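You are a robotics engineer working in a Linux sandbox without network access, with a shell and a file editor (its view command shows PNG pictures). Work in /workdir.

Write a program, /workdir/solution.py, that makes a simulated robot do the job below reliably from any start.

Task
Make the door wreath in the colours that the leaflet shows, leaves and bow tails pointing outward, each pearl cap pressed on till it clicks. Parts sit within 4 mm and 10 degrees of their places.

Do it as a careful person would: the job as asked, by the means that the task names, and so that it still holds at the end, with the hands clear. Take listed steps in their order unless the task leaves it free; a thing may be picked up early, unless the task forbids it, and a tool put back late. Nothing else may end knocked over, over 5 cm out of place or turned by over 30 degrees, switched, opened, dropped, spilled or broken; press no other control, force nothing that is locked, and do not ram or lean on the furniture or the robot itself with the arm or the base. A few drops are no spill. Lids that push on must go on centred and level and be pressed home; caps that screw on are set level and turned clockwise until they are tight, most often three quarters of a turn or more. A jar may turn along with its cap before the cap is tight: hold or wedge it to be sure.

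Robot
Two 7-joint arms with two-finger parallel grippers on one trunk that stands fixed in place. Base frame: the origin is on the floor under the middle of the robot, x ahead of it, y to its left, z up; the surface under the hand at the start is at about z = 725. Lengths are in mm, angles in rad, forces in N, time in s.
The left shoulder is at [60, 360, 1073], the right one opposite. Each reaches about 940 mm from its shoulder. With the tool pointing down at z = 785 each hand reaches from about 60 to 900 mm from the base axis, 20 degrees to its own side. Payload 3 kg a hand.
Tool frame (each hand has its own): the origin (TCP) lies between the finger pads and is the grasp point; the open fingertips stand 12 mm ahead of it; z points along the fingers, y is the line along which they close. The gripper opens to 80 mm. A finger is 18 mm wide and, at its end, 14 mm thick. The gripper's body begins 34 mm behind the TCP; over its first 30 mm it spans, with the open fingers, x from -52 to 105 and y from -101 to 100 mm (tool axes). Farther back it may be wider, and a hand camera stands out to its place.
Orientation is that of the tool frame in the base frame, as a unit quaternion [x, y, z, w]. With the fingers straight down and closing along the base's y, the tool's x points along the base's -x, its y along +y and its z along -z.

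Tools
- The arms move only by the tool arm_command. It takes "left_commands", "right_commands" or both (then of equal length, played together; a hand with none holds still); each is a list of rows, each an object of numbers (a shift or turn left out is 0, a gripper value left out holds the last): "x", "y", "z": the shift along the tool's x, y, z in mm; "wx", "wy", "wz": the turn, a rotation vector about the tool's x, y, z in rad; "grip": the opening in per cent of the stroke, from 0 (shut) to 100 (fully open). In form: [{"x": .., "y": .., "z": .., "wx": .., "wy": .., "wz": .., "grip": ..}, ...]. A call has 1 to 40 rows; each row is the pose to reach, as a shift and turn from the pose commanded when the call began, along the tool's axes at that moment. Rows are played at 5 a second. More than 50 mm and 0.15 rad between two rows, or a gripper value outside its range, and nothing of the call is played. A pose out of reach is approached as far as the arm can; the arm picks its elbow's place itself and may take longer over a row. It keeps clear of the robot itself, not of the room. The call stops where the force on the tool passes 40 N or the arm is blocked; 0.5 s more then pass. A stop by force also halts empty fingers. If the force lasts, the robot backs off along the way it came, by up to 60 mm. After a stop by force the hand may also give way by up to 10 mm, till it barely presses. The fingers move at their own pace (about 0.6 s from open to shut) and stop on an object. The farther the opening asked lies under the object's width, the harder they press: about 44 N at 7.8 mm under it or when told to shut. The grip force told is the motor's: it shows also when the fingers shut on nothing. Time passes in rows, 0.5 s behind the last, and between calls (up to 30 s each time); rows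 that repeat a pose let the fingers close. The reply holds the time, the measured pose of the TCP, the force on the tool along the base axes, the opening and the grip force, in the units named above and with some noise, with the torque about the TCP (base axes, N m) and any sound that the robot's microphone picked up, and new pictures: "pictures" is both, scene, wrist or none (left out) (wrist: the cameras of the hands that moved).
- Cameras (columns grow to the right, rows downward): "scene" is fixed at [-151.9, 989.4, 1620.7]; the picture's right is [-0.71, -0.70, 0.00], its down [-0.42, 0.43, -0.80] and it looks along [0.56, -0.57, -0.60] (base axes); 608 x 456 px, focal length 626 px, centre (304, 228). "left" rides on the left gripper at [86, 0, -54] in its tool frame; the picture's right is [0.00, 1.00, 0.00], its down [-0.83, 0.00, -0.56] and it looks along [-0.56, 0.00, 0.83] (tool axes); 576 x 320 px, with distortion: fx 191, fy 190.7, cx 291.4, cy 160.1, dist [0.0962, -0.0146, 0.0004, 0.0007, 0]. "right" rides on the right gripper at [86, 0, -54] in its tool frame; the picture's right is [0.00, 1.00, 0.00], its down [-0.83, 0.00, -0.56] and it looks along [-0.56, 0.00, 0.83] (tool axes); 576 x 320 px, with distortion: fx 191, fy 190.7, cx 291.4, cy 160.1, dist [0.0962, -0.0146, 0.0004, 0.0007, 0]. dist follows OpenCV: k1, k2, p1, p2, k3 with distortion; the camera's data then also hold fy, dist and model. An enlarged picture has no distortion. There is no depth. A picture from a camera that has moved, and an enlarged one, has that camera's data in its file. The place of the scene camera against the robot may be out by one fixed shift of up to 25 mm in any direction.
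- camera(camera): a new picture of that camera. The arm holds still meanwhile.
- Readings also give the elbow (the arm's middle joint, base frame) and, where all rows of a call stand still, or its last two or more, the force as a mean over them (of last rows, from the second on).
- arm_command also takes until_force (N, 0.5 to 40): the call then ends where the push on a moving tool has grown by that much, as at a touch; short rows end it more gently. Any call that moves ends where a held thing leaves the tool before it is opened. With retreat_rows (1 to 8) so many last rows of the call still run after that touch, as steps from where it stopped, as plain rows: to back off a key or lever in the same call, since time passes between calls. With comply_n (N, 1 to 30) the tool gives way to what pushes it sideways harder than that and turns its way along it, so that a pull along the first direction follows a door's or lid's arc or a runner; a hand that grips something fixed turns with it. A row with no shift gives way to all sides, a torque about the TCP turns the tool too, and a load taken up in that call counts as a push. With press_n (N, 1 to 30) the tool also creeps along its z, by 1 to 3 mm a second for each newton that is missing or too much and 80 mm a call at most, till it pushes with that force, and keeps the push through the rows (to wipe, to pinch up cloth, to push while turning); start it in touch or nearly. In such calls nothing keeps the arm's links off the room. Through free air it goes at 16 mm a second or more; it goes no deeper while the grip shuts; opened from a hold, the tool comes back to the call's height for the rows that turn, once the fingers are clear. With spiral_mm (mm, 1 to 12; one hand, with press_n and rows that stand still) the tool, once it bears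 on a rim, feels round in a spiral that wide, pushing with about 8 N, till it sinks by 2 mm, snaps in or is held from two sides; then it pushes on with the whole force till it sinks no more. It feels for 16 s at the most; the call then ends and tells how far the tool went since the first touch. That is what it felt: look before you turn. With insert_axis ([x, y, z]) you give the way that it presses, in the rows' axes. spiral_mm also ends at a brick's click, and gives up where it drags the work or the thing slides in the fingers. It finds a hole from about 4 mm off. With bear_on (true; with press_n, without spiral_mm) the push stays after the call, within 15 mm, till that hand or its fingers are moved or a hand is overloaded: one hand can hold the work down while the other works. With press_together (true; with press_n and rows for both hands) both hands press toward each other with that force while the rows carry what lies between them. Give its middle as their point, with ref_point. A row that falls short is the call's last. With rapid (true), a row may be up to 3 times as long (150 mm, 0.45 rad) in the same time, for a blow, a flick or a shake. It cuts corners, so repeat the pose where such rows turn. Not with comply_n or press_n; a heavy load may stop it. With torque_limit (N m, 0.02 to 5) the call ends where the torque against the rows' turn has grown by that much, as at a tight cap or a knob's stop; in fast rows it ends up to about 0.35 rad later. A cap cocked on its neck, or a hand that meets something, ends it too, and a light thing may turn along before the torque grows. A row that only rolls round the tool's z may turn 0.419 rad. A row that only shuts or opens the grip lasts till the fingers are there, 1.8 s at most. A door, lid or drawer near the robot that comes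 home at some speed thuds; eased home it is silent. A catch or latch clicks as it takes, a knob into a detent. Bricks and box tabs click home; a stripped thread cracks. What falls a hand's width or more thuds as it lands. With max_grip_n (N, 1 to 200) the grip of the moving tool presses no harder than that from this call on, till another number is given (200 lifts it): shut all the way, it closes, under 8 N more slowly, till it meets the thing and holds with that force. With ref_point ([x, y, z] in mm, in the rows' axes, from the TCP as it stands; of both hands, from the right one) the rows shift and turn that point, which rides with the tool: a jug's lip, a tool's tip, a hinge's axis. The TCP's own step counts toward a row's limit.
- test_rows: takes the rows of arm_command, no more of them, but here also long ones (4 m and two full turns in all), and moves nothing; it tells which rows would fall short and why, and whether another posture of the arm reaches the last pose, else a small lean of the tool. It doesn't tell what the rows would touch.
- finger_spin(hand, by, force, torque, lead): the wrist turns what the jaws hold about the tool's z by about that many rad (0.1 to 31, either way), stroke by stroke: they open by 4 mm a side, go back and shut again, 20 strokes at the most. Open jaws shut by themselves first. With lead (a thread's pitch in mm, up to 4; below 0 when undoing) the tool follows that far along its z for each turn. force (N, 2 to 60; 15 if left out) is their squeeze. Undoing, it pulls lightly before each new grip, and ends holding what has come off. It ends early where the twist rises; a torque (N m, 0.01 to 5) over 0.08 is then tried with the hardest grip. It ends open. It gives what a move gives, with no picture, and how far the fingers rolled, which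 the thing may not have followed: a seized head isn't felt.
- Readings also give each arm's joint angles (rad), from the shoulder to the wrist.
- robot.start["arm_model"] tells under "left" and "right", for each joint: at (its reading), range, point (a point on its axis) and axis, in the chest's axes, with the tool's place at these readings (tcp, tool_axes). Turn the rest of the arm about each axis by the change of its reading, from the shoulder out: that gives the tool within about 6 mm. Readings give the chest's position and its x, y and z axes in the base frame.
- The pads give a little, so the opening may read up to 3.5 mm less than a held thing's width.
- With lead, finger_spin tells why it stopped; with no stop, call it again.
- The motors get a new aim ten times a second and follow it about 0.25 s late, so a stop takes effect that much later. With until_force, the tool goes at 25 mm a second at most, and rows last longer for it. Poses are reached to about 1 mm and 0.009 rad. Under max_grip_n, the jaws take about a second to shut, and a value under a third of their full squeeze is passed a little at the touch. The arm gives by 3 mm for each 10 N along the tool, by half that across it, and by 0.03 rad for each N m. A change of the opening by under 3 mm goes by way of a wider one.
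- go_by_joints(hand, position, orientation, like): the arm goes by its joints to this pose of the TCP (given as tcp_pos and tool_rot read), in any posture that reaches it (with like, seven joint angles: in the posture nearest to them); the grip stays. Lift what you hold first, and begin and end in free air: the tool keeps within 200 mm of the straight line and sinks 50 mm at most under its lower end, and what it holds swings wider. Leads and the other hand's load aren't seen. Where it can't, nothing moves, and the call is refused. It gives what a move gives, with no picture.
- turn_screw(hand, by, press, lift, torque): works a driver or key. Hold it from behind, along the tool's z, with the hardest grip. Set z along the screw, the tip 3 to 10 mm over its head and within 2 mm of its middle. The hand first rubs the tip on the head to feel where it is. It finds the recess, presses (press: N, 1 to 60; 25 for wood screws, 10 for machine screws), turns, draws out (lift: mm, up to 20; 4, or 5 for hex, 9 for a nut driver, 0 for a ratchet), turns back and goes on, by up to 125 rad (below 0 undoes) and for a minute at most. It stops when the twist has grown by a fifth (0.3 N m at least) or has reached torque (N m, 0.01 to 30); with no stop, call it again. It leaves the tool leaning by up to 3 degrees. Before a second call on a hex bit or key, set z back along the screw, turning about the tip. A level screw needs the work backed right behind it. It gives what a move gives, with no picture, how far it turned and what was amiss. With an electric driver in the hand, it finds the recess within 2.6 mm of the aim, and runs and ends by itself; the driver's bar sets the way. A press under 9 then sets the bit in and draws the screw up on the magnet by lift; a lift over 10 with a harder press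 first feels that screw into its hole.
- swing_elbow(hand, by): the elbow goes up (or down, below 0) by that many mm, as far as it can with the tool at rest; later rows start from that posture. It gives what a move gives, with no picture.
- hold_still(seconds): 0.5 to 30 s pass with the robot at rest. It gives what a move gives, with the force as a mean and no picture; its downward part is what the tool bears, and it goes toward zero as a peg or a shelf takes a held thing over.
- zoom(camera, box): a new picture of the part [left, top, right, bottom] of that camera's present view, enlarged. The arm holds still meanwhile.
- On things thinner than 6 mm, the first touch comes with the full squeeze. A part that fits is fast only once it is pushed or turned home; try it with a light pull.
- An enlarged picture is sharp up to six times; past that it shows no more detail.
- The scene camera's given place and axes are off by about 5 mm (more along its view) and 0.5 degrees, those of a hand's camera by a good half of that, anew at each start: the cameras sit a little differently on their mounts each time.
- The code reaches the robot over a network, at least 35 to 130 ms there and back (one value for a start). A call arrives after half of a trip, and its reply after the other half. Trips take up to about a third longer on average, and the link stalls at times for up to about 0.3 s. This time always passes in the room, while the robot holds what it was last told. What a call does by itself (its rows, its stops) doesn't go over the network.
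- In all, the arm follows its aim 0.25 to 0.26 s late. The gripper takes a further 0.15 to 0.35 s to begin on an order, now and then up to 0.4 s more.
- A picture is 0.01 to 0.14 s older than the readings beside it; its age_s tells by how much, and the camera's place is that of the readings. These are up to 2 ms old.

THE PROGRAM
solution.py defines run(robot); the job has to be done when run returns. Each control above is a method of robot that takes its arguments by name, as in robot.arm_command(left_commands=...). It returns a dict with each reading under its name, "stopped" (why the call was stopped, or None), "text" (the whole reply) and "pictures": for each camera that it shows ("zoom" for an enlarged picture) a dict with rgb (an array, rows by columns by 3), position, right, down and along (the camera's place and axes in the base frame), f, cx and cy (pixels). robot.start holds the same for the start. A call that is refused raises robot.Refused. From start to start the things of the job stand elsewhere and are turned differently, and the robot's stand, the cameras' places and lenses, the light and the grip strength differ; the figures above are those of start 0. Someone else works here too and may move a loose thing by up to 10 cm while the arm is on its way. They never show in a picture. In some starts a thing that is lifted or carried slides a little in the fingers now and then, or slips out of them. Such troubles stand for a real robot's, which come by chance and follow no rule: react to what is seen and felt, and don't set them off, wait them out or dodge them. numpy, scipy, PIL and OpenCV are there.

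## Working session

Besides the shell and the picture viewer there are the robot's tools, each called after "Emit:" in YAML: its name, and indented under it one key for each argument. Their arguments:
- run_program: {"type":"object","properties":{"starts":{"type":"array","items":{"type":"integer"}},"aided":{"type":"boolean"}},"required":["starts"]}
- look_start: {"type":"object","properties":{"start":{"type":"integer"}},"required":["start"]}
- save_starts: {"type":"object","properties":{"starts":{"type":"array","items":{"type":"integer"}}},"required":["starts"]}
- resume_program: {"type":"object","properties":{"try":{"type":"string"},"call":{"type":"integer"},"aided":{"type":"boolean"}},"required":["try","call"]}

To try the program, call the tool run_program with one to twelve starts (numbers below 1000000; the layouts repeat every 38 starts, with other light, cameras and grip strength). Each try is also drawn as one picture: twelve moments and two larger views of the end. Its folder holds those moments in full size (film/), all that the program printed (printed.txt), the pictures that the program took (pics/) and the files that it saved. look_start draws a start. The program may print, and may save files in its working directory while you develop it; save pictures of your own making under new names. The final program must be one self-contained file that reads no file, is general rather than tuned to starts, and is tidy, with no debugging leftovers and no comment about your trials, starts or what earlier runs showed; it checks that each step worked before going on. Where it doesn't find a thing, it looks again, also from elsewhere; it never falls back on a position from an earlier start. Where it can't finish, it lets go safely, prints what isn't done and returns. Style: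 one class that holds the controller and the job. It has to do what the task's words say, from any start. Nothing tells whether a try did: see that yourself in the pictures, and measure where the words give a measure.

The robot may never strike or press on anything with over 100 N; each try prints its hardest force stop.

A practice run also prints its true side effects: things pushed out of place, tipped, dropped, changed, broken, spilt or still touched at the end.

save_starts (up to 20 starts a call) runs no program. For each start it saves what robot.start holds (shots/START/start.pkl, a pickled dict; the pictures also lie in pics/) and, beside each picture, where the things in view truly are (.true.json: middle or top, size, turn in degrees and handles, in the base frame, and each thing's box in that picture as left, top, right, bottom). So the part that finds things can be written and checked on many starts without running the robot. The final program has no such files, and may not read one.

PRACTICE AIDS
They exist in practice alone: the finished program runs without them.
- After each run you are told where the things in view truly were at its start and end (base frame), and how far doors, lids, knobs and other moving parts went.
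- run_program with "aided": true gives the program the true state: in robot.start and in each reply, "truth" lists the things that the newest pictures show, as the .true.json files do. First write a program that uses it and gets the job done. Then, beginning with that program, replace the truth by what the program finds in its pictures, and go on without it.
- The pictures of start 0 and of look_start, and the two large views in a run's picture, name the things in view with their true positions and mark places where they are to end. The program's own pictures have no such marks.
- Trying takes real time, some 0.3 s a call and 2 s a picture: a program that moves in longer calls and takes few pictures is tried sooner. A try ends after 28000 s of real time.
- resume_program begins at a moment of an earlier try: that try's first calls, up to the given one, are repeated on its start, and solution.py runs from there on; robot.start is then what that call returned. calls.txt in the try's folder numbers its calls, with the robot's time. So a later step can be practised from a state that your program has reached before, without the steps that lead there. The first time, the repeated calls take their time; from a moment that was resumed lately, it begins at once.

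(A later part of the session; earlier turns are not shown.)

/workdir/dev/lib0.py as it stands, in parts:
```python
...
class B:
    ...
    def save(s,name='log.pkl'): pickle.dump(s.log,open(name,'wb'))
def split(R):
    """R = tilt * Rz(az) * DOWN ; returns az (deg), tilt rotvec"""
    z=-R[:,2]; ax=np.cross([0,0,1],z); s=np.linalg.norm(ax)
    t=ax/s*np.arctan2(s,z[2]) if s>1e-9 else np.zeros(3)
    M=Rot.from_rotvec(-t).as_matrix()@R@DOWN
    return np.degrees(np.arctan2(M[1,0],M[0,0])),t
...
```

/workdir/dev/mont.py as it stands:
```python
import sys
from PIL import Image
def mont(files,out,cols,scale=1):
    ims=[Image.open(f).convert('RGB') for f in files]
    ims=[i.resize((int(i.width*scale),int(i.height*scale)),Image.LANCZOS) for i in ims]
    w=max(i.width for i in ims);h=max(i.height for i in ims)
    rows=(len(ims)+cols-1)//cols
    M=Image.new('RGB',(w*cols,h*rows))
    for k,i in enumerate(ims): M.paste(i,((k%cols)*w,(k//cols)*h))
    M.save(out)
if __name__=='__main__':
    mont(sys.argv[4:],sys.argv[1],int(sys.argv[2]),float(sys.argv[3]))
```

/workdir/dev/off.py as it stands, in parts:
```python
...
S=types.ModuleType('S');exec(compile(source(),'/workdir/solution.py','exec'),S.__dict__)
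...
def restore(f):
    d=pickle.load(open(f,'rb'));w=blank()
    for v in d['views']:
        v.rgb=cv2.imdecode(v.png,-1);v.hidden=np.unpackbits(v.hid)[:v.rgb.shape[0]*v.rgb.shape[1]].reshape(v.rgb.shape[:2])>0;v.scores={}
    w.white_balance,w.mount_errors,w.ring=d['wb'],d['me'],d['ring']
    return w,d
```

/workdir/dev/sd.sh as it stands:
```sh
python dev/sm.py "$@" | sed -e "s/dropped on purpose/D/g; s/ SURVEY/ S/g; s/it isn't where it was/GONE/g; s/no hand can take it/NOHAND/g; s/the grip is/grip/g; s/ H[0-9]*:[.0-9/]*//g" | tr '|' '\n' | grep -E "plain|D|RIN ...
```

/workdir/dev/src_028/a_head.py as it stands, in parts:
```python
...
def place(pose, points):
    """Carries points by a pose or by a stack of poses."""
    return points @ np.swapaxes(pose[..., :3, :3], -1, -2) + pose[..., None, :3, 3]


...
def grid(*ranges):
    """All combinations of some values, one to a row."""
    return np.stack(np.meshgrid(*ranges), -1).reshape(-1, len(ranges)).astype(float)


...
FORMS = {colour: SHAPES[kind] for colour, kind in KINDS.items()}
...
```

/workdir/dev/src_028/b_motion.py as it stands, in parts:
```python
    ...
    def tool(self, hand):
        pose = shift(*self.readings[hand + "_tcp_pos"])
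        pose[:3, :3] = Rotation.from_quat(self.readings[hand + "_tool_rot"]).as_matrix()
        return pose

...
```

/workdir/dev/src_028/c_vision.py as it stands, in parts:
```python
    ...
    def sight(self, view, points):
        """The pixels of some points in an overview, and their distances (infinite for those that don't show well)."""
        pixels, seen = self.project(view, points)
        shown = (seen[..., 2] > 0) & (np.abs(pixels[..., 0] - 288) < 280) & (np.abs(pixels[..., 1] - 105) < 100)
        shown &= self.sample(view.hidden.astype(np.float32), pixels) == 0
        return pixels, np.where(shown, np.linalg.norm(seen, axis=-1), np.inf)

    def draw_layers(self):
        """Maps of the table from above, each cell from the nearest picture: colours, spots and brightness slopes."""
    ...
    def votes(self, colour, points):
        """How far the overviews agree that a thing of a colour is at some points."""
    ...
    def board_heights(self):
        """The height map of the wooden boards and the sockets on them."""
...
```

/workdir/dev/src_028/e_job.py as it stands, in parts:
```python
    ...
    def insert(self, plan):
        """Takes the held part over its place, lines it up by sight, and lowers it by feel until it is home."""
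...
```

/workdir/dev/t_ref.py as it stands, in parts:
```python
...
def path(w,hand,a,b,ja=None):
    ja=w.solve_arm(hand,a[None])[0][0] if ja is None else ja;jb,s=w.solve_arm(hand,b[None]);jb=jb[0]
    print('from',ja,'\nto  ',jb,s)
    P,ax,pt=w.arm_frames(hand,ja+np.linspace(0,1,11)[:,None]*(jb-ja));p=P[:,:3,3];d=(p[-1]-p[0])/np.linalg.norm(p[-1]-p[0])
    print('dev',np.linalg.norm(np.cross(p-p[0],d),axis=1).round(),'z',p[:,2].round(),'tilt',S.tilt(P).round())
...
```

```bash
cd /workdir; cat dev/trace.py; cat dev/build.py; bash dev/sd.sh 028/17; bash dev/sd.sh 028/23
```

```text
# ---- development trace ----
import pickle, time, os, sys, traceback, resource
np.set_printoptions(suppress=True, precision=1, linewidth=220)
_T = open('trace.txt', 'w'); _S = Record(n=0, truth=[], k=0, t0=time.process_time(), rng=np.random.default_rng(), inject=0.0); os.makedirs('fits', exist_ok=True)
def _t(*a): print(*a, file=_T, flush=True)
def _p(T): return '%s y%.0f t%.0f' % (T[:3, 3], np.degrees(np.arctan2(T[1, 0], T[0, 0])), np.degrees(np.arccos(np.clip(T[2, 2], -1, 1))))
def _d(a, b): o = offset(a, b); return np.r_[o[:3], np.degrees(o[3:])]
def _wrap(name):
    def deco(f):
        old = getattr(WreathMaker, name); setattr(WreathMaker, name, lambda self, *a, **k: f(old, self, *a, **k))
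    return deco
class _Robot:
    def __init__(self, robot): self._r = robot; self.start = robot.start; self.Refused = robot.Refused
    def __getattr__(self, name):
        def f(**k):
            _S.n += 1; w = _S.w
            try: r = getattr(self._r, name)(**k)
            except Exception as e: _t('  #%d' % _S.n, name, 'REFUSED', e); raise
            if 'truth' in r and r['truth']: _S.truth = r['truth']
            h = k.get('hand') or ('left' if 'left_commands' in k else 'right' if 'right_commands' in k else None)
            heard = [l for l in r['text'].splitlines() if 'heard' in l]
            who = [f.name for f in traceback.extract_stack() if f.name not in ('<lambda>', '_', 'call', 'f')][-2:]
            if who[0] == 'push' and not h: h = _S.h
            _S.h = h
            if name == 'arm_command' or r['stopped'] or heard or (h and w.holds(h)):
                if h: _t('  #%d' % _S.n, '/'.join(who), h[0], np.array(r[h + '_tcp_pos']), 'F', np.array(r[h + '_contact_force']), 'w', r[h + '_grip_width'], r['stopped'] or '', *heard)
                else: _t('  #%d' % _S.n, name, *heard)
            if 'like' in k and (r['stopped'] or np.abs(np.array(r[h + '_joint angles']) - k['like']).max() > 0.45): _t('     POSTURE #%d' % _S.n, w.joints(h), np.array(k['like']), np.array(r[h + '_joint angles']), np.array(k['position']))
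            if 'press_n' in k: _t('     dt %.1f' % (r['clock'] - w.readings['clock']), [l for l in r['text'].splitlines() if not l.startswith(('left_', 'right_', 'clock', 'chest', 'heard'))])
            return r
        return f
@_wrap('__init__')
def _(old, self, robot): _S.w = self; old(self, _Robot(robot))
def _overlay(self, views, bodies, pose, tag, screens=()):
    ims = []
    for v in views[-3:]:
        im = v.rgb.copy(); e = self.edges(v, moved(pose, bodies), 1.5, screens)
        for p, f, g in zip(self.project(v, e.points)[0], e.found, e.gaps): cv2.circle(im, tuple(int(round(x)) for x in p), 1, (0, 255, 255) if f and abs(g) < .7 else (255, 0, 255), -1)
        ims.append(im)
    _S.k += 1; cv2.imwrite('fits/%03d_%s.jpg' % (_S.k, tag), np.hstack(ims)[:, :, ::-1])
def _dump(self, views, **k):
    vs = [Record(**{**{a: b for a, b in vars(v).items() if a not in ('scores', 'rgb', 'hidden')}, 'png': cv2.imencode('.png', v.rgb)[1], 'hid': np.packbits(v.hidden)}) for v in views]
    pickle.dump({**dict(views=vs, wb=self.white_balance, me=self.mount_errors, ring=self.ring, places=self.places, truth=_S.truth), **k}, open('fits/%03d.pkl' % _S.k, 'wb'))
def _truth(colour, pose):
    pts = FORMS[colour].corners; mid = place(pose, ((pts.min(0) + pts.max(0)) / 2)[None])[0]
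    ts = sorted([t for t in _S.truth if np.linalg.norm(mid - t['centre']) < 15 and KINDS[colour] in t['name']], key=lambda t: np.linalg.norm(mid - t['centre']))
    return ' truth-fit %s y%s t%s' % (ts[0]['centre'] - mid, ts[0]['yaw'], ts[0]['tilt']) if ts else ''
@_wrap('align')
def _(old, self, views, bodies, pose, spread, reach=5.0, screens=()):
    r = old(self, views, bodies, pose, spread, reach, screens); who = sys._getframe(2).f_code.co_name
    if who not in ('fit_part', 'fit_pearl', '<listcomp>'):
        _overlay(self, views, bodies, r.pose, who, screens); _dump(self, views, bodies=bodies, pose=pose, spread=spread, reach=reach, screens=screens)
        _t('  fit', _S.k, who, 'q%.2f' % r.share, _d(pose, r.pose), _truth(bodies[0][1], r.pose @ self.held.pose if who == 'measure_held' else r.pose) if who != 'follow_ring' else '')
    return r
@_wrap('measure_held')
def _(old, self):
    old(self)
    if _S.inject and getattr(self.held, 'tested', 0) == 0 and _S.rng.random() < _S.inject:
        a = _S.rng.uniform(0, 6.28); d = _S.rng.uniform(2, 3.5) * np.array([np.cos(a), np.sin(a)]); self.held.pose = shift(*d) @ self.held.pose; _t('  INJECT', d)
    self.held.tested = 1
@_wrap('fit_part')
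def _(old, self, views, colour, point):
    r = old(self, views, colour, point); _overlay(self, views, self.bodies(colour), shift(*point) if r is None else r.pose, 'locate'); _dump(self, views, colour=colour, point=point)
    _t('  fit', _S.k, 'locate', colour, point, 'q%.2f' % (r.share if r else 0), *(() if r is None else (_p(r.pose), 'low %.1f' % place(r.pose, FORMS[colour].corners)[:, 2].min(), _truth(colour, r.pose))))
    return r
@_wrap('plan')
def _(old, self, part, places):
    r = old(self, part, places)
    if r is None or r.place is None or r.cost > 3: pickle.dump({k: v for k, v in vars(self).items() if k in ('ring', 'places', 'boards', 'surroundings', 'tabletop', 'leaflet', 'wall', 'setbacks')} | dict(loose=[Record(**{a: b for a, b in vars(p).items() if a not in ('views', 'form')}, me=p is part) for p in self.loose]), open('fits/%03d_plan.pkl' % _S.k, 'wb'))
    _t('PLAN', '#%d' % _S.n, part.colour, 'NONE' if r is None else '%s to %s cost %.1f w %.0f tilt %.0f/%.0f grasp %s target %s' % (r.hand, r.place.step if r.place else 'RELAY', r.cost, r.width, tilt(part.pose @ r.grasp), tilt(r.target @ r.grasp), _p(r.grasp), _p(r.target)))
    return r
@_wrap('take_stock')
def _(old, self):
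    old(self); _t('STOCK #%d' % _S.n, _p(self.ring), 'leaflet', _p(self.leaflet), 'wall', None if self.wall is None else _p(self.wall), [sum(p.colour == c for p in self.loose) for c in KINDS], *[self.mount_errors[h] * [1, 1, 1, 57, 57, 57] for h in HANDS])
    _S.k += 1; _dump(self, self.overviews, leaflet=self.leaflet, wall=self.wall)
    im = np.repeat(np.clip((self.map_heights() - TABLE) * 5, 0, 255).astype(np.uint8)[..., None], 3, 2); cv2.imwrite('fits/%03d_map.png' % _S.k, im[::-1, ::-1])
@_wrap('attempt')
def _(old, self, name, *actions):
    def act():
        try:
            for action in actions: action()
        except Exception as e: _t('TROUBLE #%d' % _S.n, name + ':', e, [f.name for f in traceback.extract_tb(e.__traceback__) if f.name not in ('<lambda>', '_', 'act', 'f')]); raise
    r = old(self, name, act); _t('-- #%d' % _S.n, name, r, 'clock %.0f cpu %.0f rss %d' % (self.readings['clock'], time.process_time() - _S.t0, resource.getrusage(0).ru_maxrss >> 10)); return r
@_wrap('draw_ring')
def _(old, self, step, far): _t('DRAWRING #%d' % _S.n, step, far, _p(self.ring)); old(self, step, far); _t('  ring now', _p(self.ring))
@_wrap('insert')
def _(old, self, plan):
    kind = KINDS[self.held.part.colour]; key = (kind, sum(s.filled for s in self.places if KINDS[s.colour] == kind))
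    if key not in DROPS: return old(self, plan)
    DROPS.remove(key); hand = plan.hand; a = _S.rng.uniform(0, 6.28); d = _S.rng.uniform(5, 50) * np.array([np.cos(a), np.sin(a)])
    try: self.travel(hand, shift(*d, HOVER + _S.rng.uniform(3, 40)) @ plan.target @ plan.grasp, plan.joints)
    except RuntimeError:
        if not self.held: raise
        return old(self, plan)
    self.held, self.map_is_fresh = None, False; self.set_opening(hand, plan.width + 16); self.call('hold_still', seconds=1.0); _t('DROP #%d' % _S.n, kind, plan.place.step, d)
    self.slide(hand, shift(z=STANDOFF) @ self.aims[hand], step=8)
    r = self.robot.camera(camera='scene'); c = self.ring[:3, 3]; me = self.tool(hand)[:3, 3]
    seats = np.array([(self.ring @ s.seat)[:3, 3] for s in self.places if s.filled and KINDS[s.colour] == kind] + [[0, 0, 0]])
    _t('  landed', [(t['name'][:6], t['centre'], 'r%.0f' % np.linalg.norm((t['centre'] - c)[:2]), t.get('tilt')) for t in _S.truth if kind in t['name'] and np.linalg.norm((t['centre'] - me)[:2]) < 130 and np.linalg.norm((seats - t['centre'])[:, :2], axis=1).min() > (22 if kind == 'leaf' else 4)])
    raise RuntimeError('dropped on purpose')
DROPS = []
import sys
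def source(): return ''.join(open(f'/workdir/dev/src/{n}.py').read()+('\n' if n[0] in 'bcd' else '') for n in('a_head','a_init','b_motion','c_vision','d_plan','e_job'))
if __name__=='__main__':
    s=source()
    if len(sys.argv)>1: s+=open('/workdir/dev/trace.py').read()
    if len(sys.argv)>2: s+='DROPS = [(k, int(n)) for k, c in %s.items() for n in _S.rng.choice(1 if k == "bow" else 6, c, replace=False)]\n'%sys.argv[2]
    open('/workdir/solution.py','w').write(s);compile(s,'s','exec');print(len(s.splitlines()),'lines')
028_start17 13 plain; #2748 clearing the hands True clock 3945 cpu 225 rss 316
gre #128 r-1 leafs,543,159,741,r74,2 !#140 D 
 pin #349 l2 Q#357 !#360 it slipped in the fingers 
 pin #439 l-2 pinkb,548,247,744,r127,47,yellow,573,324,741,r190,0 !#452 D 
 pin S #506 rRELAY c14.3 t22/22 !#516 grip 0 mm wide 
 pur #604 l6 purple,749,45,733,r168,180 !#617 D 
 pur #770 l6 Q#779 !#782 it slipped in the fingers 
 whi #890 r4  !#905 D 
 whi #1049 l-4  !#1061 D 
 whi S L154:.00 L155:.00 L156:.47 !#1118 GONE 
 whi #1200 l-4 <thud> Q#1208 !#1211 it slipped in the fingers 
 whi #1293 l-4  !#1305 D 
 whi L197:.23 L198:.18 L199:.22 !#1439 GONE 
 whi S !#1492 GONE 
028_start23 12 plain; #2544 clearing the hands True clock 3473 cpu 203 rss 312
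gre #155 r1 leafs,438,-64,739,r132,44 !#167 D 
 gre #331 r-3 Q#339 !#342 it slipped in the fingers 
 gre #420 r-3 c3.6 t25/10 !#431 it slipped in the fingers 
 yel #585 l-4 yellow,541,104,744,r73,50 !#598 D 
 pur #745 l-6 purple,648,110,737,r142,17 !#757 D 
 whi #838 l-4  !#850 D 
 whi #961 l4  !#973 D 
 whi #1056 l-2 pearl,577,72,734,r61,79 !#1068 D 
 whi S NONE RING7.0/35.0 
 whi #1190 l-6  !#1202 D 
 whi !#1277 none is in sight 
 whi S L181:.32 L182:.20 L183:.34 !#1333 GONE 
```

View /workdir/runs/028_start17/film.png

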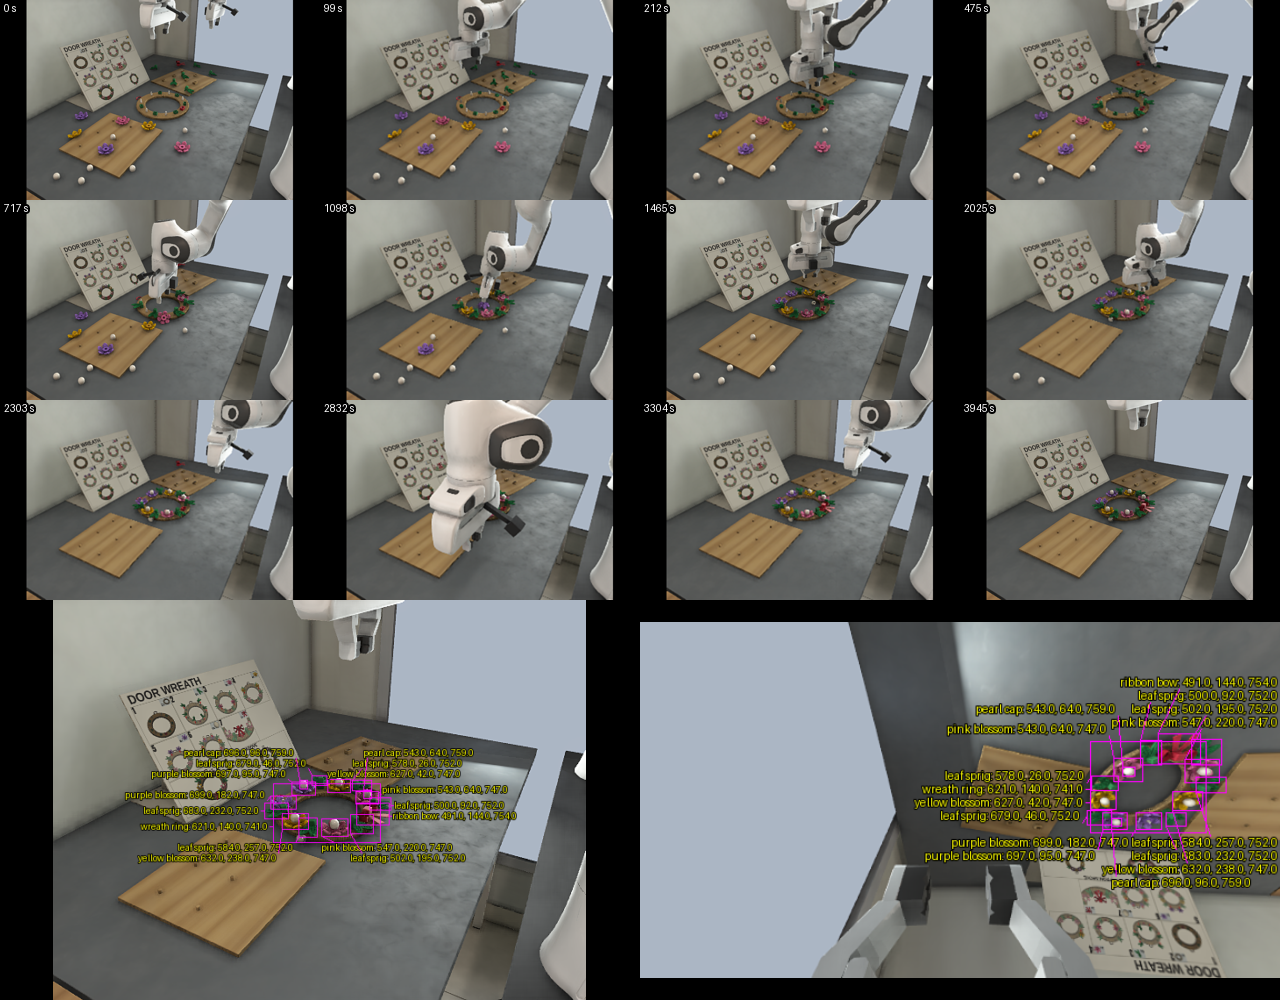

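```bash
cd /workdir; ls runs/028_start17/film; ls runs/028_start17/pics | tail -8; grep -E "STOCK|DROP|landed" runs/028_start17/trace.txt | cut -c1-170 | tail -14; ls runs/028_start17/fits | grep map | tail -12; grep -E "STOCK|DROP|landed" runs/028_start23/trace.txt | cut -c1-170 | tail -14; ls runs/028_start23/fits | grep map | tail -12
```

```text
00_0s.png
01_99s.png
02_212s.png
03_475s.png
04_717s.png
05_1098s.png
06_1465s.png
07_2025s.png
08_2303s.png
09_2832s.png
10_3304s.png
11_3945s.png
989_left.json
989_left.png
992_left.json
992_left.png
995_left.json
995_left.png
999_right.json
999_right.png
STOCK #1980 [606.1 139.2 725. ] y89 t0 leaflet [835.8 127.7 725. ] y-5 t0 wall [ 500. -514.  725.] y-90 t0 [0, 1, 0, 0, 0, 0] [-1.2  1.3  2.9 -0.1  0.1  0. ] [ 2.4  0.4  
STOCK #2028 [606.1 139.2 725. ] y89 t0 leaflet [835.8 127.7 725. ] y-5 t0 wall [ 500. -514.  725.] y-90 t0 [0, 1, 1, 0, 0, 0] [-1.2  1.3  2.9 -0.1  0.1  0. ] [ 2.4  0.4  
STOCK #2085 [606.1 139.2 725. ] y89 t0 leaflet [835.8 127.7 725. ] y-5 t0 wall [ 500. -514.  725.] y-90 t0 [0, 1, 1, 0, 0, 0] [-1.2  1.3  2.9 -0.1  0.1  0. ] [ 2.4  0.4  
STOCK #2176 [607.2 140.7 725. ] y89 t0 leaflet [835.8 127.7 725. ] y-5 t0 wall [ 500. -514.  725.] y-90 t0 [0, 0, 1, 0, 0, 0] [-1.2  1.3  2.9 -0.1  0.1  0. ] [ 2.4  0.4  
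STOCK #2229 [607.2 140.7 725. ] y89 t0 leaflet [835.8 127.7 725. ] y-5 t0 wall [ 500. -514.  725.] y-90 t0 [0, 0, 1, 0, 0, 0] [-1.2  1.3  2.9 -0.1  0.1  0. ] [ 2.4  0.4  
STOCK #2285 [607.2 140.7 725. ] y89 t0 leaflet [835.8 127.7 725. ] y-5 t0 wall [ 500. -514.  725.] y-90 t0 [0, 0, 1, 0, 0, 0] [-1.2  1.3  2.9 -0.1  0.1  0. ] [ 2.4  0.4  
STOCK #2342 [607.2 140.7 725. ] y89 t0 leaflet [835.8 127.7 725. ] y-5 t0 wall [ 500. -514.  725.] y-90 t0 [0, 0, 1, 0, 0, 0] [-1.2  1.3  2.9 -0.1  0.1  0. ] [ 2.4  0.4  
STOCK #2396 [607.2 140.7 725. ] y89 t0 leaflet [835.8 127.7 725. ] y-5 t0 wall [ 500. -514.  725.] y-90 t0 [0, 0, 1, 0, 0, 0] [-1.2  1.3  2.9 -0.1  0.1  0. ] [ 2.4  0.4  
STOCK #2453 [607.2 140.7 725. ] y89 t0 leaflet [835.8 127.7 725. ] y-5 t0 wall [ 500. -514.  725.] y-90 t0 [0, 0, 1, 0, 0, 0] [-1.2  1.3  2.9 -0.1  0.1  0. ] [ 2.4  0.4  
STOCK #2511 [607.2 140.7 725. ] y89 t0 leaflet [835.8 127.7 725. ] y-5 t0 wall [ 500. -514.  725.] y-90 t0 [0, 0, 1, 0, 0, 0] [-1.2  1.3  2.9 -0.1  0.1  0. ] [ 2.4  0.4  
STOCK #2568 [607.2 140.7 725. ] y89 t0 leaflet [835.8 127.7 725. ] y-5 t0 wall [ 500. -514.  725.] y-90 t0 [0, 0, 1, 0, 0, 0] [-1.2  1.3  2.9 -0.1  0.1  0. ] [ 2.4  0.4  
STOCK #2625 [607.2 140.7 725. ] y89 t0 leaflet [835.8 127.7 725. ] y-5 t0 wall [ 500. -514.  725.] y-90 t0 [0, 0, 1, 0, 0, 0] [-1.2  1.3  2.9 -0.1  0.1  0. ] [ 2.4  0.4  
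STOCK #2682 [607.2 140.7 725. ] y89 t0 leaflet [835.8 127.7 725. ] y-5 t0 wall [ 500. -514.  725.] y-90 t0 [0, 0, 1, 0, 0, 0] [-1.2  1.3  2.9 -0.1  0.1  0. ] [ 2.4  0.4  
STOCK #2736 [607.2 140.7 725. ] y89 t0 leaflet [835.8 127.7 725. ] y-5 t0 wall [ 500. -514.  725.] y-90 t0 [0, 0, 1, 0, 0, 0] [-1.2  1.3  2.9 -0.1  0.1  0. ] [ 2.4  0.4  
233_map.png
254_map.png
256_map.png
260_map.png
264_map.png
266_map.png
270_map.png
274_map.png
278_map.png
282_map.png
286_map.png
288_map.png
STOCK #1800 [559.9  43.7 725. ] y102 t0 leaflet [897.7   3.1 725. ] y0 t0 wall [ 500. -612.  725.] y-90 t0 [0, 1, 1, 0, 0, 0] [-1.4  2.2  0.3 -0.1 -0.2  0.2] [ 0.9 -0.5  
STOCK #1856 [559.9  43.7 725. ] y102 t0 leaflet [897.7   3.1 725. ] y0 t0 wall [ 500. -612.  725.] y-90 t0 [0, 1, 1, 0, 0, 0] [-1.4  2.2  0.3 -0.1 -0.2  0.2] [ 0.9 -0.5  
STOCK #1912 [559.9  43.7 725. ] y102 t0 leaflet [897.7   3.1 725. ] y0 t0 wall [ 500. -612.  725.] y-90 t0 [0, 1, 0, 0, 0, 0] [-1.4  2.2  0.3 -0.1 -0.2  0.2] [ 0.9 -0.5  
STOCK #1999 [560.3  43.  725. ] y102 t0 leaflet [897.7   3.1 725. ] y0 t0 wall [ 500. -612.  725.] y-90 t0 [0, 0, 1, 0, 0, 0] [-1.4  2.2  0.3 -0.1 -0.2  0.2] [ 0.9 -0.5  
STOCK #2055 [560.3  43.  725. ] y102 t0 leaflet [897.7   3.1 725. ] y0 t0 wall [ 500. -612.  725.] y-90 t0 [0, 0, 1, 0, 0, 0] [-1.4  2.2  0.3 -0.1 -0.2  0.2] [ 0.9 -0.5  
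STOCK #2111 [560.3  43.  725. ] y102 t0 leaflet [897.7   3.1 725. ] y0 t0 wall [ 500. -612.  725.] y-90 t0 [0, 0, 0, 0, 0, 0] [-1.4  2.2  0.3 -0.1 -0.2  0.2] [ 0.9 -0.5  
STOCK #2158 [560.3  43.  725. ] y102 t0 leaflet [897.7   3.1 725. ] y0 t0 wall [ 500. -612.  725.] y-90 t0 [0, 0, 1, 0, 0, 0] [-1.4  2.2  0.3 -0.1 -0.2  0.2] [ 0.9 -0.5  
STOCK #2214 [560.3  43.  725. ] y102 t0 leaflet [897.7   3.1 725. ] y0 t0 wall [ 500. -612.  725.] y-90 t0 [0, 0, 1, 0, 0, 0] [-1.4  2.2  0.3 -0.1 -0.2  0.2] [ 0.9 -0.5  
STOCK #2270 [560.3  43.  725. ] y102 t0 leaflet [897.7   3.1 725. ] y0 t0 wall [ 500. -612.  725.] y-90 t0 [0, 0, 0, 0, 0, 0] [-1.4  2.2  0.3 -0.1 -0.2  0.2] [ 0.9 -0.5  
STOCK #2317 [560.3  43.  725. ] y102 t0 leaflet [897.7   3.1 725. ] y0 t0 wall [ 500. -612.  725.] y-90 t0 [0, 0, 1, 0, 0, 0] [-1.4  2.2  0.3 -0.1 -0.2  0.2] [ 0.9 -0.5  
STOCK #2373 [560.3  43.  725. ] y102 t0 leaflet [897.7   3.1 725. ] y0 t0 wall [ 500. -612.  725.] y-90 t0 [0, 0, 1, 0, 0, 0] [-1.4  2.2  0.3 -0.1 -0.2  0.2] [ 0.9 -0.5  
STOCK #2429 [560.3  43.  725. ] y102 t0 leaflet [897.7   3.1 725. ] y0 t0 wall [ 500. -612.  725.] y-90 t0 [0, 0, 0, 0, 0, 0] [-1.4  2.2  0.3 -0.1 -0.2  0.2] [ 0.9 -0.5  
STOCK #2476 [560.3  43.  725. ] y102 t0 leaflet [897.7   3.1 725. ] y0 t0 wall [ 500. -612.  725.] y-90 t0 [0, 0, 1, 0, 0, 0] [-1.4  2.2  0.3 -0.1 -0.2  0.2] [ 0.9 -0.5  
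STOCK #2532 [560.3  43.  725. ] y102 t0 leaflet [897.7   3.1 725. ] y0 t0 wall [ 500. -612.  725.] y-90 t0 [0, 0, 1, 0, 0, 0] [-1.4  2.2  0.3 -0.1 -0.2  0.2] [ 0.9 -0.5  
215_map.png
236_map.png
240_map.png
244_map.png
245_map.png
249_map.png
253_map.png
254_map.png
258_map.png
262_map.png
263_map.png
267_map.png
```

```bash
cd /workdir; ls runs/028_start17/pics | grep scene | grep png; ls runs/028_start23/pics | grep scene | grep png; grep -E "DROP|landed" runs/028_start17/trace.txt | cut -c1-170;  grep -E "DROP|landed" runs/028_start23/trace.txt | cut -c1-170; python dev/sm.py 028/17 | tr '|' '\n' | grep whi | head -30 | cut -c1-200
```

```text
000_scene.png
1126_scene.png
1373_scene.png
168_scene.png
502_scene.png
672_scene.png
967_scene.png
000_scene.png
1036_scene.png
1132_scene.png
1268_scene.png
198_scene.png
653_scene.png
816_scene.png
911_scene.png
DROP #138 leaf -1 [ 31.9 -34.9]
  landed [('leaf s', [543.0, 159.0, 741.0], 'r74', 2)]
DROP #450 blossom -2 [ 3.1 19.3]
  landed [('pink b', [548.0, 247.0, 744.0], 'r127', 47), ('yellow', [573.0, 324.0, 741.0], 'r190', 0)]
DROP #615 blossom 6 [17.  -6.6]
  landed [('purple', [749.0, 45.0, 733.0], 'r168', 180)]
DROP #903 pearl 4 [-18.6  27.5]
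  landed []
DROP #1059 pearl -4 [-22.1  23.4]
  landed []
DROP #1303 pearl -4 [-8.4 -4. ]
  landed []
DROP #165 leaf 1 [  6.1 -17.5]
  landed [('leaf s', [438.0, -64.0, 739.0], 'r132', 44)]
DROP #596 blossom -4 [ 12.  -18.1]
  landed [('yellow', [541.0, 104.0, 744.0], 'r73', 50)]
DROP #755 blossom -6 [38.4 15.5]
  landed [('purple', [648.0, 110.0, 737.0], 'r142', 17)]
DROP #848 pearl -4 [ 31.5 -31.1]
  landed []
DROP #971 pearl 4 [-11.6  -2.4]
  landed []
DROP #1066 pearl -2 [25.  -7.5]
  landed [('pearl ', [577.0, 72.0, 734.0], 'r61', 79)]
DROP #1200 pearl -6 [ 30.4 -32.1]
  landed []
 whi #890 r4  !#905 dropped on purpose 
 whi SURVEY #959 rRELAY c23.5 t10/10 
 whi #979 lRELAY c12.8 t19/30 
 whi #999 lRELAY c5.9 t27/33 
 whi #1049 l-4  !#1061 dropped on purpose 
 whi SURVEY L154:.00 L155:.00 L156:.47 !#1118 it isn't where it was 
 whi SURVEY #1172 l-2 ip* 
 whi #1200 l-4 <thud> Q#1208 !#1211 it slipped in the fingers 
 whi SURVEY #1265 l2 ip* 
 whi #1293 l-4  !#1305 dropped on purpose 
 whi SURVEY #1359 lRELAY c4.4 t19/40 
 whi L197:.23 L198:.18 L199:.22 !#1439 it isn't where it was 
 whi SURVEY !#1492 it isn't where it was 
 whi SURVEY L203:.00 L204:.00 L205:.00 !#1550 it isn't where it was 
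 whi SURVEY L207:.00 L208:.00 L209:.00 !#1607 it isn't where it was 
 whi SURVEY !#1654 none is in sight 
 whi SURVEY L212:.00 L213:.00 L214:.00 !#1712 it isn't where it was 
 whi SURVEY L216:.00 L217:.00 L218:.00 !#1770 it isn't where it was 
 whi SURVEY !#1818 none is in sight 
 whi SURVEY L221:.00 L222:.00 L223:.00 !#1875 it isn't where it was 
 whi SURVEY L225:.00 L226:.00 L227:.42 !#1933 it isn't where it was 
 whi SURVEY !#1980 none is in sight 
 whi SURVEY L230:.00 L231:.00 L232:.00 !#2038 it isn't where it was 
 whi !#2129 none is in sight 
 whi SURVEY !#2182 it isn't where it was 
 whi SURVEY L257:.00 L258:.00 L259:.00 !#2238 it isn't where it was 
 whi SURVEY L261:.00 L262:.00 L263:.00 !#2295 it isn't where it was 
 whi SURVEY !#2348 it isn't where it was 
 whi SURVEY L267:.00 L268:.00 L269:.00 !#2406 it isn't where it was 
 whi SURVEY L271:.00 L272:.00 L273:.53 !#2463 it isn't where it was 
```

```bash
cd /workdir; grep -n "" runs/028_start17/trace.txt | sed -n '/#1303/,/#1445/p' | cut -c1-220 | head -60; python dev/mont.py /tmp/m.png 2 1.2 runs/028_start17/pics/1373_scene.png runs/028_start23/pics/1268_scene.png runs/028_start23/pics/1132_scene.png  runs/028_start17/pics/1126_scene.png
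```

```text
599:DROP #1303 pearl -4 [-8.4 -4. ]
600:  #1304 carry/slide l [625.5 233.1 879.1] F [ 0.1  0.4 -0.6] w 34.0 
601:  landed []
602:TROUBLE #1305 white pearl: dropped on purpose ['move_a_part', 'carry']
603:-- #1305 white pearl False clock 2075 cpu 101 rss 316
604:STOCK #1352 [608.8 141.3 725. ] y89 t0 leaflet [835.8 127.7 725. ] y-5 t0 wall [ 500. -514.  725.] y-90 t0 [0, 1, 3, 0, 0, 0] [-1.2  1.3  2.9 -0.1  0.1  0. ] [ 2.4  0.4  4.7 -0.1  0.1  0.1]
605:  fit 180 locate white [620.9 226.4 758. ] q0.96 [627.8 225.  756.2] y-4 t79 low 747.9 
606:PLAN #1359 white left to RELAY cost 4.4 w 18 tilt 19/40 grasp [12.1  0.  14.5] y180 t120 target [492.   -2.7 727.6] y-90 t20
607:  #1360 pick/set_opening l [636.6 223.1 826.4] F [-0.3 -1.2 -0.2] w 30.1 
608:  fit 181 pick q0.96 [-0.1  0.1  0.  -0.  -0.   0. ] 
609:  fit 182 pick q0.98 [ 0.1  0.1  0.4 -0.  -0.1  0. ] 
610:  #1364 pick/slide l [615.2 226.3 770.3] F [ 0.  -0.7  0.8] w 30.1 
611:  #1365 <genexpr>/set_opening l [615.2 226.4 770.3] F [-0.3 -0.8 -0.1] w 16.8 
612:  #1366 lift/slide l [614.3 226.5 815. ] F [ 0.3 -0.2  0.1] w 16.8 
613:  #1367 travel/swing l [492.4   5.9 860.3] F [-0.8 -0.9  0.6] w 16.8 
614:  #1368 travel/swing l [492.1  -8.5 790.1] F [-0.1 -0.7 -0.5] w 16.8 
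615:  #1369 put_down/slide l [493.4  -9.1 751.8] F [ 0.5 -0.3  0.6] w 16.8 
616:  #1370 put_down/slide l [491.4  -8.6 745.9] F [ 0.3 -0.7 -0.3] w 16.8 stopped in row 10 (left hand): the force on the tool changed by as much as was asked; the commanded pose now lies on the row's line, as far along
617:  #1371 let_go/set_opening l [491.4  -8.6 745.9] F [ 0.6 -0.6 -0.6] w 40.5 
618:  #1372 withdraw/slide l [491.9 -37.7 781.1] F [-0.5  0.5 -0.8] w 40.5 
619:-- #1372 white pearl True clock 2172 cpu 107 rss 316
620:  fit 183 locate white [491.4  -0.3 735.3] q1.00 [491.1  -0.9 725.7] y70 t0 low 725.7 
621:PLAN #1378 white left to -4 cost 0.2 w 18 tilt 0/0 grasp [ 0. -0. 18.] y-60 t180 target [632.9 238.4 749.9] y106 t0
622:  #1379 pick/set_opening l [492.8  22.9 827.3] F [ 0.4  0.2 -0.1] w 30.5 
623:  fit 184 pick q1.00 [ 0.1 -0.1 -0.2 -0.   0.   0. ] 
624:  fit 185 pick q1.00 [ 0.1 -0.1  0.1 -0.   0.   0. ] 
625:  #1383 pick/slide l [491.2   0.  743.8] F [0.4 0.1 0. ] w 30.5 
626:  #1384 <genexpr>/set_opening l [491.2  -0.1 743.8] F [-0.1  0.2  0.2] w 17.0 
627:  #1385 lift/slide l [490.6  -0.9 787.6] F [0.  0.4 1. ] w 17.0 
628:  #1386 travel/swing l [622.3 250.  873.1] F [ 0.6 -0.2  1.1] w 17.0 
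629:  #1387 travel/swing l [633.  238.7 802.9] F [ 0.7  0.4 -0.2] w 17.0 
630:  fit 186 measure_held q0.81 [ 0.1 -0.  -0.1  0.  -0.   0. ] 
631:  fit 187 follow_ring q0.76 [-0.1  0.1  0.  -0.   0.   0.1] 
632:  #1392 insert/slide l [632.9 238.8 779.5] F [-0.4 -0.2 -0.4] w 17.0 
633:  #1393 insert/slide l [632.9 239.1 769.6] F [-0.7  0.7  0.2] w 17.0 stopped in row 11 (left hand): the force on the tool changed by as much as was asked; the commanded pose now lies on the row's line, as far along a
634:  #1394 press_home/push l [633.  238.8 768.3] F [-3.8  2.9 13.7] w 17.0  heard: snap
635:     dt 2.5 ["left joints allow a turn about the tool's z of: [2.094, -4.887]"]
636:  #1395 push/settle l [633.  238.8 768.3] F [-3.9  2.5 14.1] w 17.0 
637:  #1396 push/slide l [633.  238.8 768.3] F [1.9 1.4 2.5] w 17.0 
638:  #1397 insert/slide l [631.8 238.4 768.9] F [-0.3  1.7 -1.9] w 17.0 
639:  #1398 let_go/set_opening l [631.8 238.3 769.9] F [-0.8  0.  -0.4] w 23.0 
640:  #1399 withdraw/slide l [632.1 238.8 814.2] F [ 0.5  0.3 -0.3] w 23.0 
641:  fit 188 follow_ring q0.86 [-0.8  0.8  0.   0.  -0.   0.4] 
642:  fit 189 check_place q0.98 [ 0.5 -0.3  0.9 -0.  -0.   0. ] 
643:-- #1401 white pearl True clock 2216 cpu 109 rss 316
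644:  fit 190 locate white [682. 668. 737.] q1.00 [682.4 667.7 725.7] y-107 t0 low 725.7  truth-fit [-0.3  0.3 -0.7] y144.0 t0
645:PLAN #1407 white left to 6 cost 0.3 w 18 tilt 0/0 grasp [-0. -0. 18.] y-120 t180 target [697.5  96.1 749.9] y-116 t0
646:  #1408 pick/set_opening l [690.1 652.5 804.9] F [ 0.1 -0.3 -0.8] w 30.3 
647:  fit 191 pick q1.00 [-0.1 -0.2 -0.4  0.  -0.  -0. ]  truth-fit [-0.1  0.1 -0.3] y144.0 t0
648:  fit 192 pick q1.00 [-0.  -0.2  0.   0.   0.   0. ]  truth-fit [ 0.1  0.  -0.3] y144.0 t0
649:  #1412 pick/slide l [682.8 667.5 743.9] F [ 0.  -0.3 -0.3] w 30.3 
650:  #1413 <genexpr>/set_opening l [682.7 667.5 743.9] F [ 0.6  0.5 -0.3] w 17.0 
651:  #1414 lift/slide l [682.8 666.9 787.8] F [ 0.3 -0.2  0.8] w 17.0 
652:  #1415 travel/swing l [698.1  97.2 802.8] F [-0.2  0.2  1. ] w 17.0 
653:  fit 193 measure_held q0.94 [ 0.5 -0.1 -0.4  0.1  0.  -0. ]  truth-fit [ 0.7 -0.2 -0.6] y135.0 t1
654:  fit 194 follow_ring q0.93 [-0.5  0.9  0.   0.   0.   0.4] 
655:  #1420 insert/slide l [698.   95.6 779.5] F [ 0.4 -0.1  0.3] w 17.0 
656:  #1421 insert/slide l [698.   95.1 769.8] F [0.5 0.2 0.7] w 17.0 stopped in row 10 (left hand): the force on the tool changed by as much as was asked; the commanded pose now lies on the row's line, as far along as t
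657:  #1422 press_home/push l [698.1  95.4 768.5] F [-6.4  4.7 14.3] w 17.0  heard: snap
658:     dt 2.6 ["left joints allow a turn about the tool's z of: [3.491, -3.142]"]
```

View /tmp/m.png

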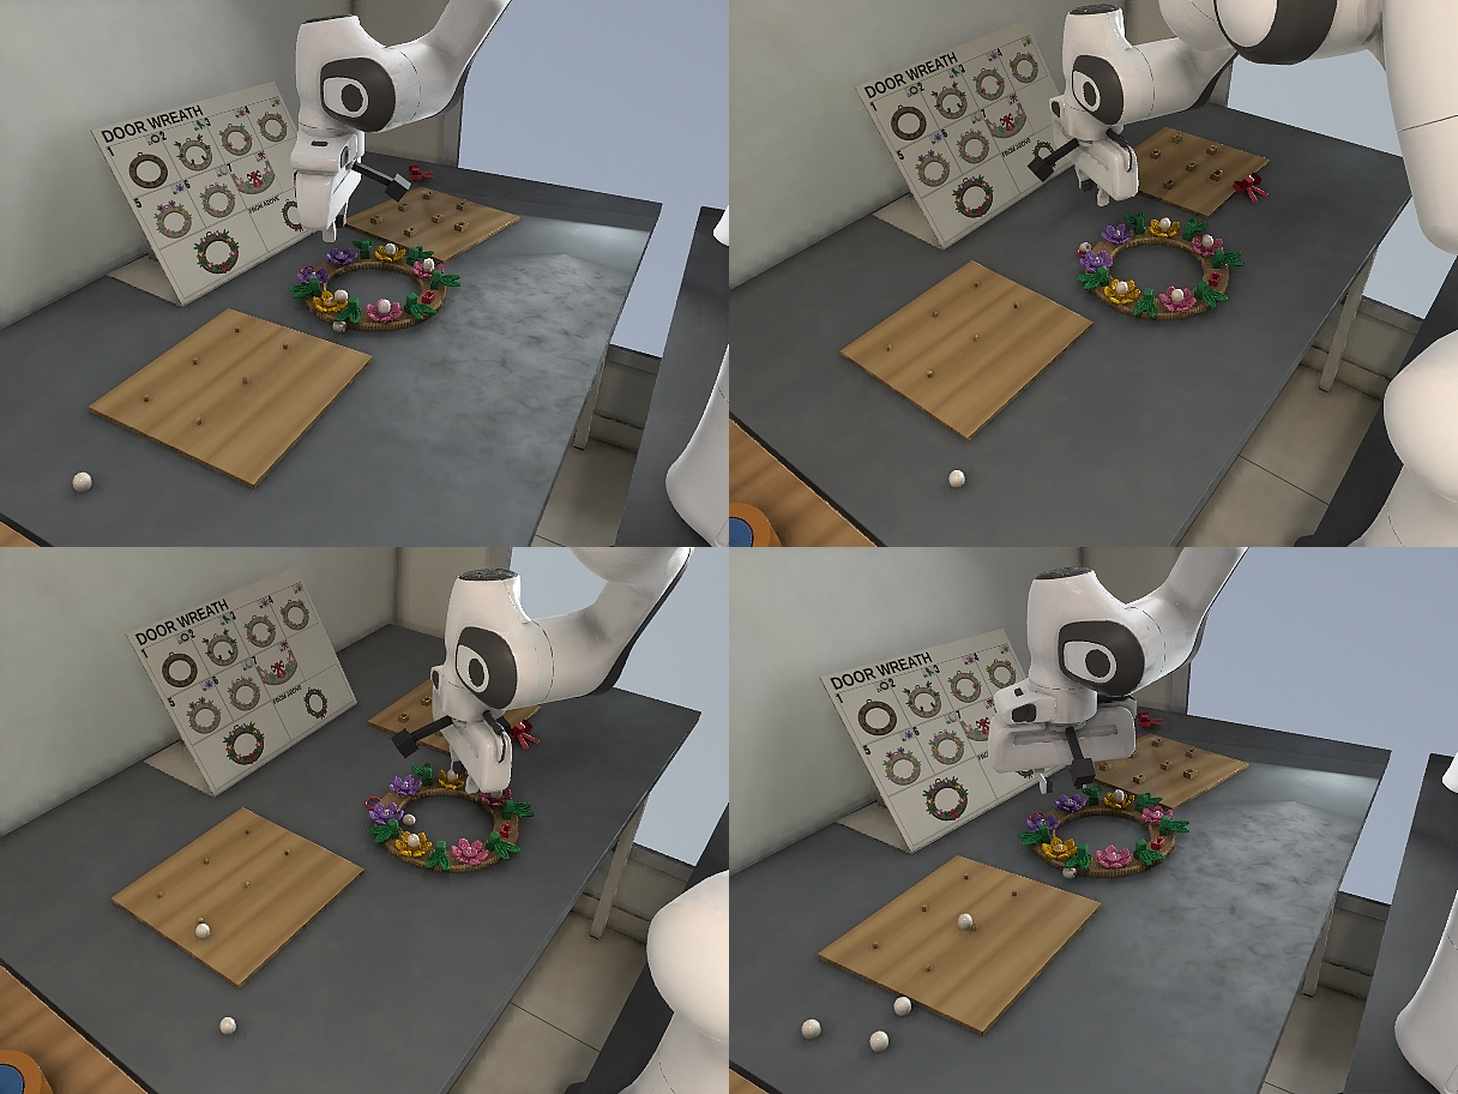

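```bash
cd /workdir; cat dev/off.py; ls runs/028_start17/fits | grep map | tr '\n' ' '; echo;  ls runs/028_start23/fits | grep map | tr '\n' ' '; cat dev/t_vote.py; du -sh runs; df -h . | tail -1; ls runs | grep -E "^02[4-7]" | tr '\n' ' '
```

```text
import sys,pickle,glob,time,types
import numpy as np,cv2
sys.path.insert(0,'/workdir/dev')
from build import source
np.set_printoptions(suppress=True,precision=2,linewidth=200)
S=types.ModuleType('S');exec(compile(source(),'/workdir/solution.py','exec'),S.__dict__)
START=pickle.load(open('/workdir/shots/0/start.pkl','rb'))
def blank(): return S.WreathMaker(types.SimpleNamespace(start=START))
def load(f):
    L=pickle.load(open(f,'rb'));w=blank()
    for v in L: v.hidden=w.cover(v)
    w.overviews=[v for v in L if v.tag=='survey'];w.balance_colours();w.ring,w.mount_errors=pickle.load(open(f[:-7]+'cal.pkl','rb'));w.draw_layers();w.find_backdrop()
    return w,L
def show(w,v,bodies,reach=1.5):
    im=v.rgb.copy();e=w.edges(v,bodies,reach)
    for p,f,g in zip(w.project(v,e.points)[0],e.found,e.gaps): cv2.circle(im,tuple(int(round(x)) for x in p),1,(0,255,255) if f and abs(g)<.7 else (255,0,255),-1)
    return im
def save(ims,cols,name='dev/m1.png',k=1):
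    ims=[cv2.resize(i,(int(576*k),int(320*k)),interpolation=cv2.INTER_AREA) if k else i for i in ims]
    while len(ims)%cols: ims.append(ims[0]*0)
    cv2.imwrite(name,np.vstack([np.hstack(ims[i:i+cols]) for i in range(0,len(ims),cols)])[:,:,::-1])
def yaw(T): return round(float(np.degrees(np.arctan2(T[1,0],T[0,0]))),2)
FILES=sorted(glob.glob('runs/01[01]_*/log.pkl'))
def restore(f):
    d=pickle.load(open(f,'rb'));w=blank()
    for v in d['views']:
        v.rgb=cv2.imdecode(v.png,-1);v.hidden=np.unpackbits(v.hid)[:v.rgb.shape[0]*v.rgb.shape[1]].reshape(v.rgb.shape[:2])>0;v.scores={}
    w.white_balance,w.mount_errors,w.ring=d['wb'],d['me'],d['ring']
    return w,d
002_map.png 004_map.png 015_map.png 057_map.png 068_map.png 096_map.png 115_map.png 133_map.png 153_map.png 157_map.png 168_map.png 179_map.png 200_map.png 202_map.png 206_map.png 210_map.png 211_map.png 215_map.png 219_map.png 220_map.png 224_map.png 228_map.png 229_map.png 233_map.png 254_map.png 256_map.png 260_map.png 264_map.png 266_map.png 270_map.png 274_map.png 278_map.png 282_map.png 286_map.png 288_map.png 
002_map.png 004_map.png 022_map.png 049_map.png 060_map.png 088_map.png 116_map.png 127_map.png 145_map.png 156_map.png 172_map.png 180_map.png 184_map.png 188_map.png 189_map.png 193_map.png 197_map.png 198_map.png 202_map.png 206_map.png 207_map.png 211_map.png 215_map.png 236_map.png 240_map.png 244_map.png 245_map.png 249_map.png 253_map.png 254_map.png 258_map.png 262_map.png 263_map.png 267_map.png import sys;sys.path.insert(0,'dev')
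from off import *
for run in sys.argv[1:]:
  d0='runs/'+run.replace('/','_start');last=''
  ks=[int(f[-11:-8]) for f in sorted(glob.glob(d0+'/fits/*_map.png'))];i=0
  for l in open(d0+'/trace.txt').read().splitlines():
    if l.startswith('  landed'): last=l[8:60]
    if l.startswith('DROP'): kind=l.split()[2]
    if l.startswith('STOCK'):
        k=ks[i];i+=1
        if not last: continue
        w,d=restore(d0+'/fits/%03d.pkl'%k);w.overviews=d['views'];w.places=d['places'];w.leaflet,w.wall=d['leaflet'],d['wall'];w.draw_layers();t=time.time();w.take_stock()
        import re
        print(run[4:],k,re.sub(r"\.0|[\[\]()',]",'',last),'|',*['%s%s%.2f'%(p.colour[0],p.point.round().astype(int),p.likeness) for p in w.loose if w.gaps_to_ring(p.point)<40],'w%d/%d'%(sum(p.colour=='white' for p in w.loose),sum(p.colour=='white' and not p.filled for p in w.places)),flush=True);last=''
15G	runs
/dev/vda        252G   17G   65G  21% /
024_start21 024_start96 025_start118 025_start120 025_start122 025_start134 025_start204 025_start227 025_start235 025_start238 025_start242 025_start249 025_start45 026_start300 026_start301 026_start302 026_start303 026_start304 026_start305 026_start306 026_start307 026_start308 026_start309 026_start310 027_start10 027_start11 027_start12 027_start14 027_start16 027_start7 027_start8 027_start9 
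```

```bash
cd /workdir; cat > dev/t_all.py <<'E'
import sys;sys.path.insert(0,'dev')
from off import *
def get(a):
    run,k=a.split(':');w,d=restore('runs/'+run.replace('/','_start')+'/fits/%03d.pkl'%int(k));w.overviews=d['views'];w.places=d['places'];w.leaflet,w.wall=d['leaflet'],d['wall'];w.draw_layers();w.boards=w.board_heights();return w,d
if __name__=='__main__':
  for a in sys.argv[1:]:
    w,d=get(a)
    g=S.grid(range(-160,161,3),range(-160,161,3),range(9,56,4));r=np.hypot(g[:,0],g[:,1]);g=g[(r<160)&(r>50)]
    pts=S.place(w.ring,g);t=time.time();v=w.votes('white',pts.reshape(-1,12,3) if len(pts)%12==0 else pts[None]).ravel();out=[]
    for s in w.places:
        if s.filled and s.colour=='white': v*=S.FORMS['white'].tree.query(S.place(np.linalg.inv(w.ring@s.pose),pts),distance_upper_bound=8)[0]>8
    for _ in range(7):
        i=v.argmax();out.append('%s r%.0f %.2f'%(pts[i].round().astype(int),np.hypot(*g[i,:2]),v[i]));v*=np.linalg.norm(pts-pts[i],axis=1)>20
    print(a,'%.1fs'%(time.time()-t),*out)
E
python dev/t_all.py 028/17:200 028/17:202 028/17:206 028/23:180 028/23:184 028/23:188
```

```text
028/17:200 0.7s [540  61 778] r102 1.19 [545 223 778] r104 0.95 [546  61 742] r99 0.95 [587 282 746] r144 0.94 [612  -3 734] r142 0.94 [551 223 742] r100 0.93 [700  95 742] r103 0.91
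028/17:202 0.7s [545 220 778] r101 0.99 [618  39 774] r101 0.97 [620 252 778] r114 0.96 [546  64 742] r96 0.94 [551 223 742] r100 0.93 [534  58 774] r108 0.91 [700  95 742] r103 0.91
028/17:206 0.7s [615  -3 734] r142 1.01 [615  27 778] r112 0.99 [543  64 778] r98 0.96 [578 282 762] r146 0.94 [700  92 742] r105 0.92 [551 223 742] r100 0.90 [626 228 774] r91 0.89
028/23:180 0.6s [690  70 738] r133 1.26 [519 -46 742] r99 0.98 [556 152 778] r109 0.94 [486 107 742] r97 0.93 [594 -42 774] r92 0.93 [592 187 734] r147 0.85 [605 -49 742] r103 0.84
028/23:184 0.6s [690  70 734] r133 1.38 [643 103 742] r103 0.97 [519 -46 742] r99 0.95 [594 -42 774] r92 0.94 [486 107 742] r97 0.94 [557 149 778] r106 0.87 [632 101 774] r92 0.85
028/23:188 0.7s [690  70 738] r133 1.35 [518 -43 742] r96 0.95 [646 104 742] r105 0.95 [593 -48 774] r98 0.94 [486 107 742] r97 0.91 [632 101 774] r92 0.88 [633 184 738] r158 0.86
```

```bash
cd /workdir; cat > /tmp/a.py <<'E'
import sys;sys.path.insert(0,'dev')
from t_all import *
w,d=get('028/17:200');p=np.array([[622,268,734.]]);ims=[]
for v in w.overviews:
    px,dist=w.sight(v,p[None]);
    if dist[0,0]<600:
        x,y=px[0,0].round().astype(int);im=np.pad(v.rgb,((50,50),(50,50),(0,0)))[y+10:y+90,x+10:x+90];im=cv2.resize(im,None,fx=4,fy=4,interpolation=cv2.INTER_CUBIC);cv2.putText(im,'%.0f %s'%(dist[0,0],v.tool[:2,3].round()),(3,15),0,.5,(255,255,0));ims.append(im)
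save(ims,4,'/tmp/m.png',0)
E
python /tmp/a.py
```

```text
(no output)
```

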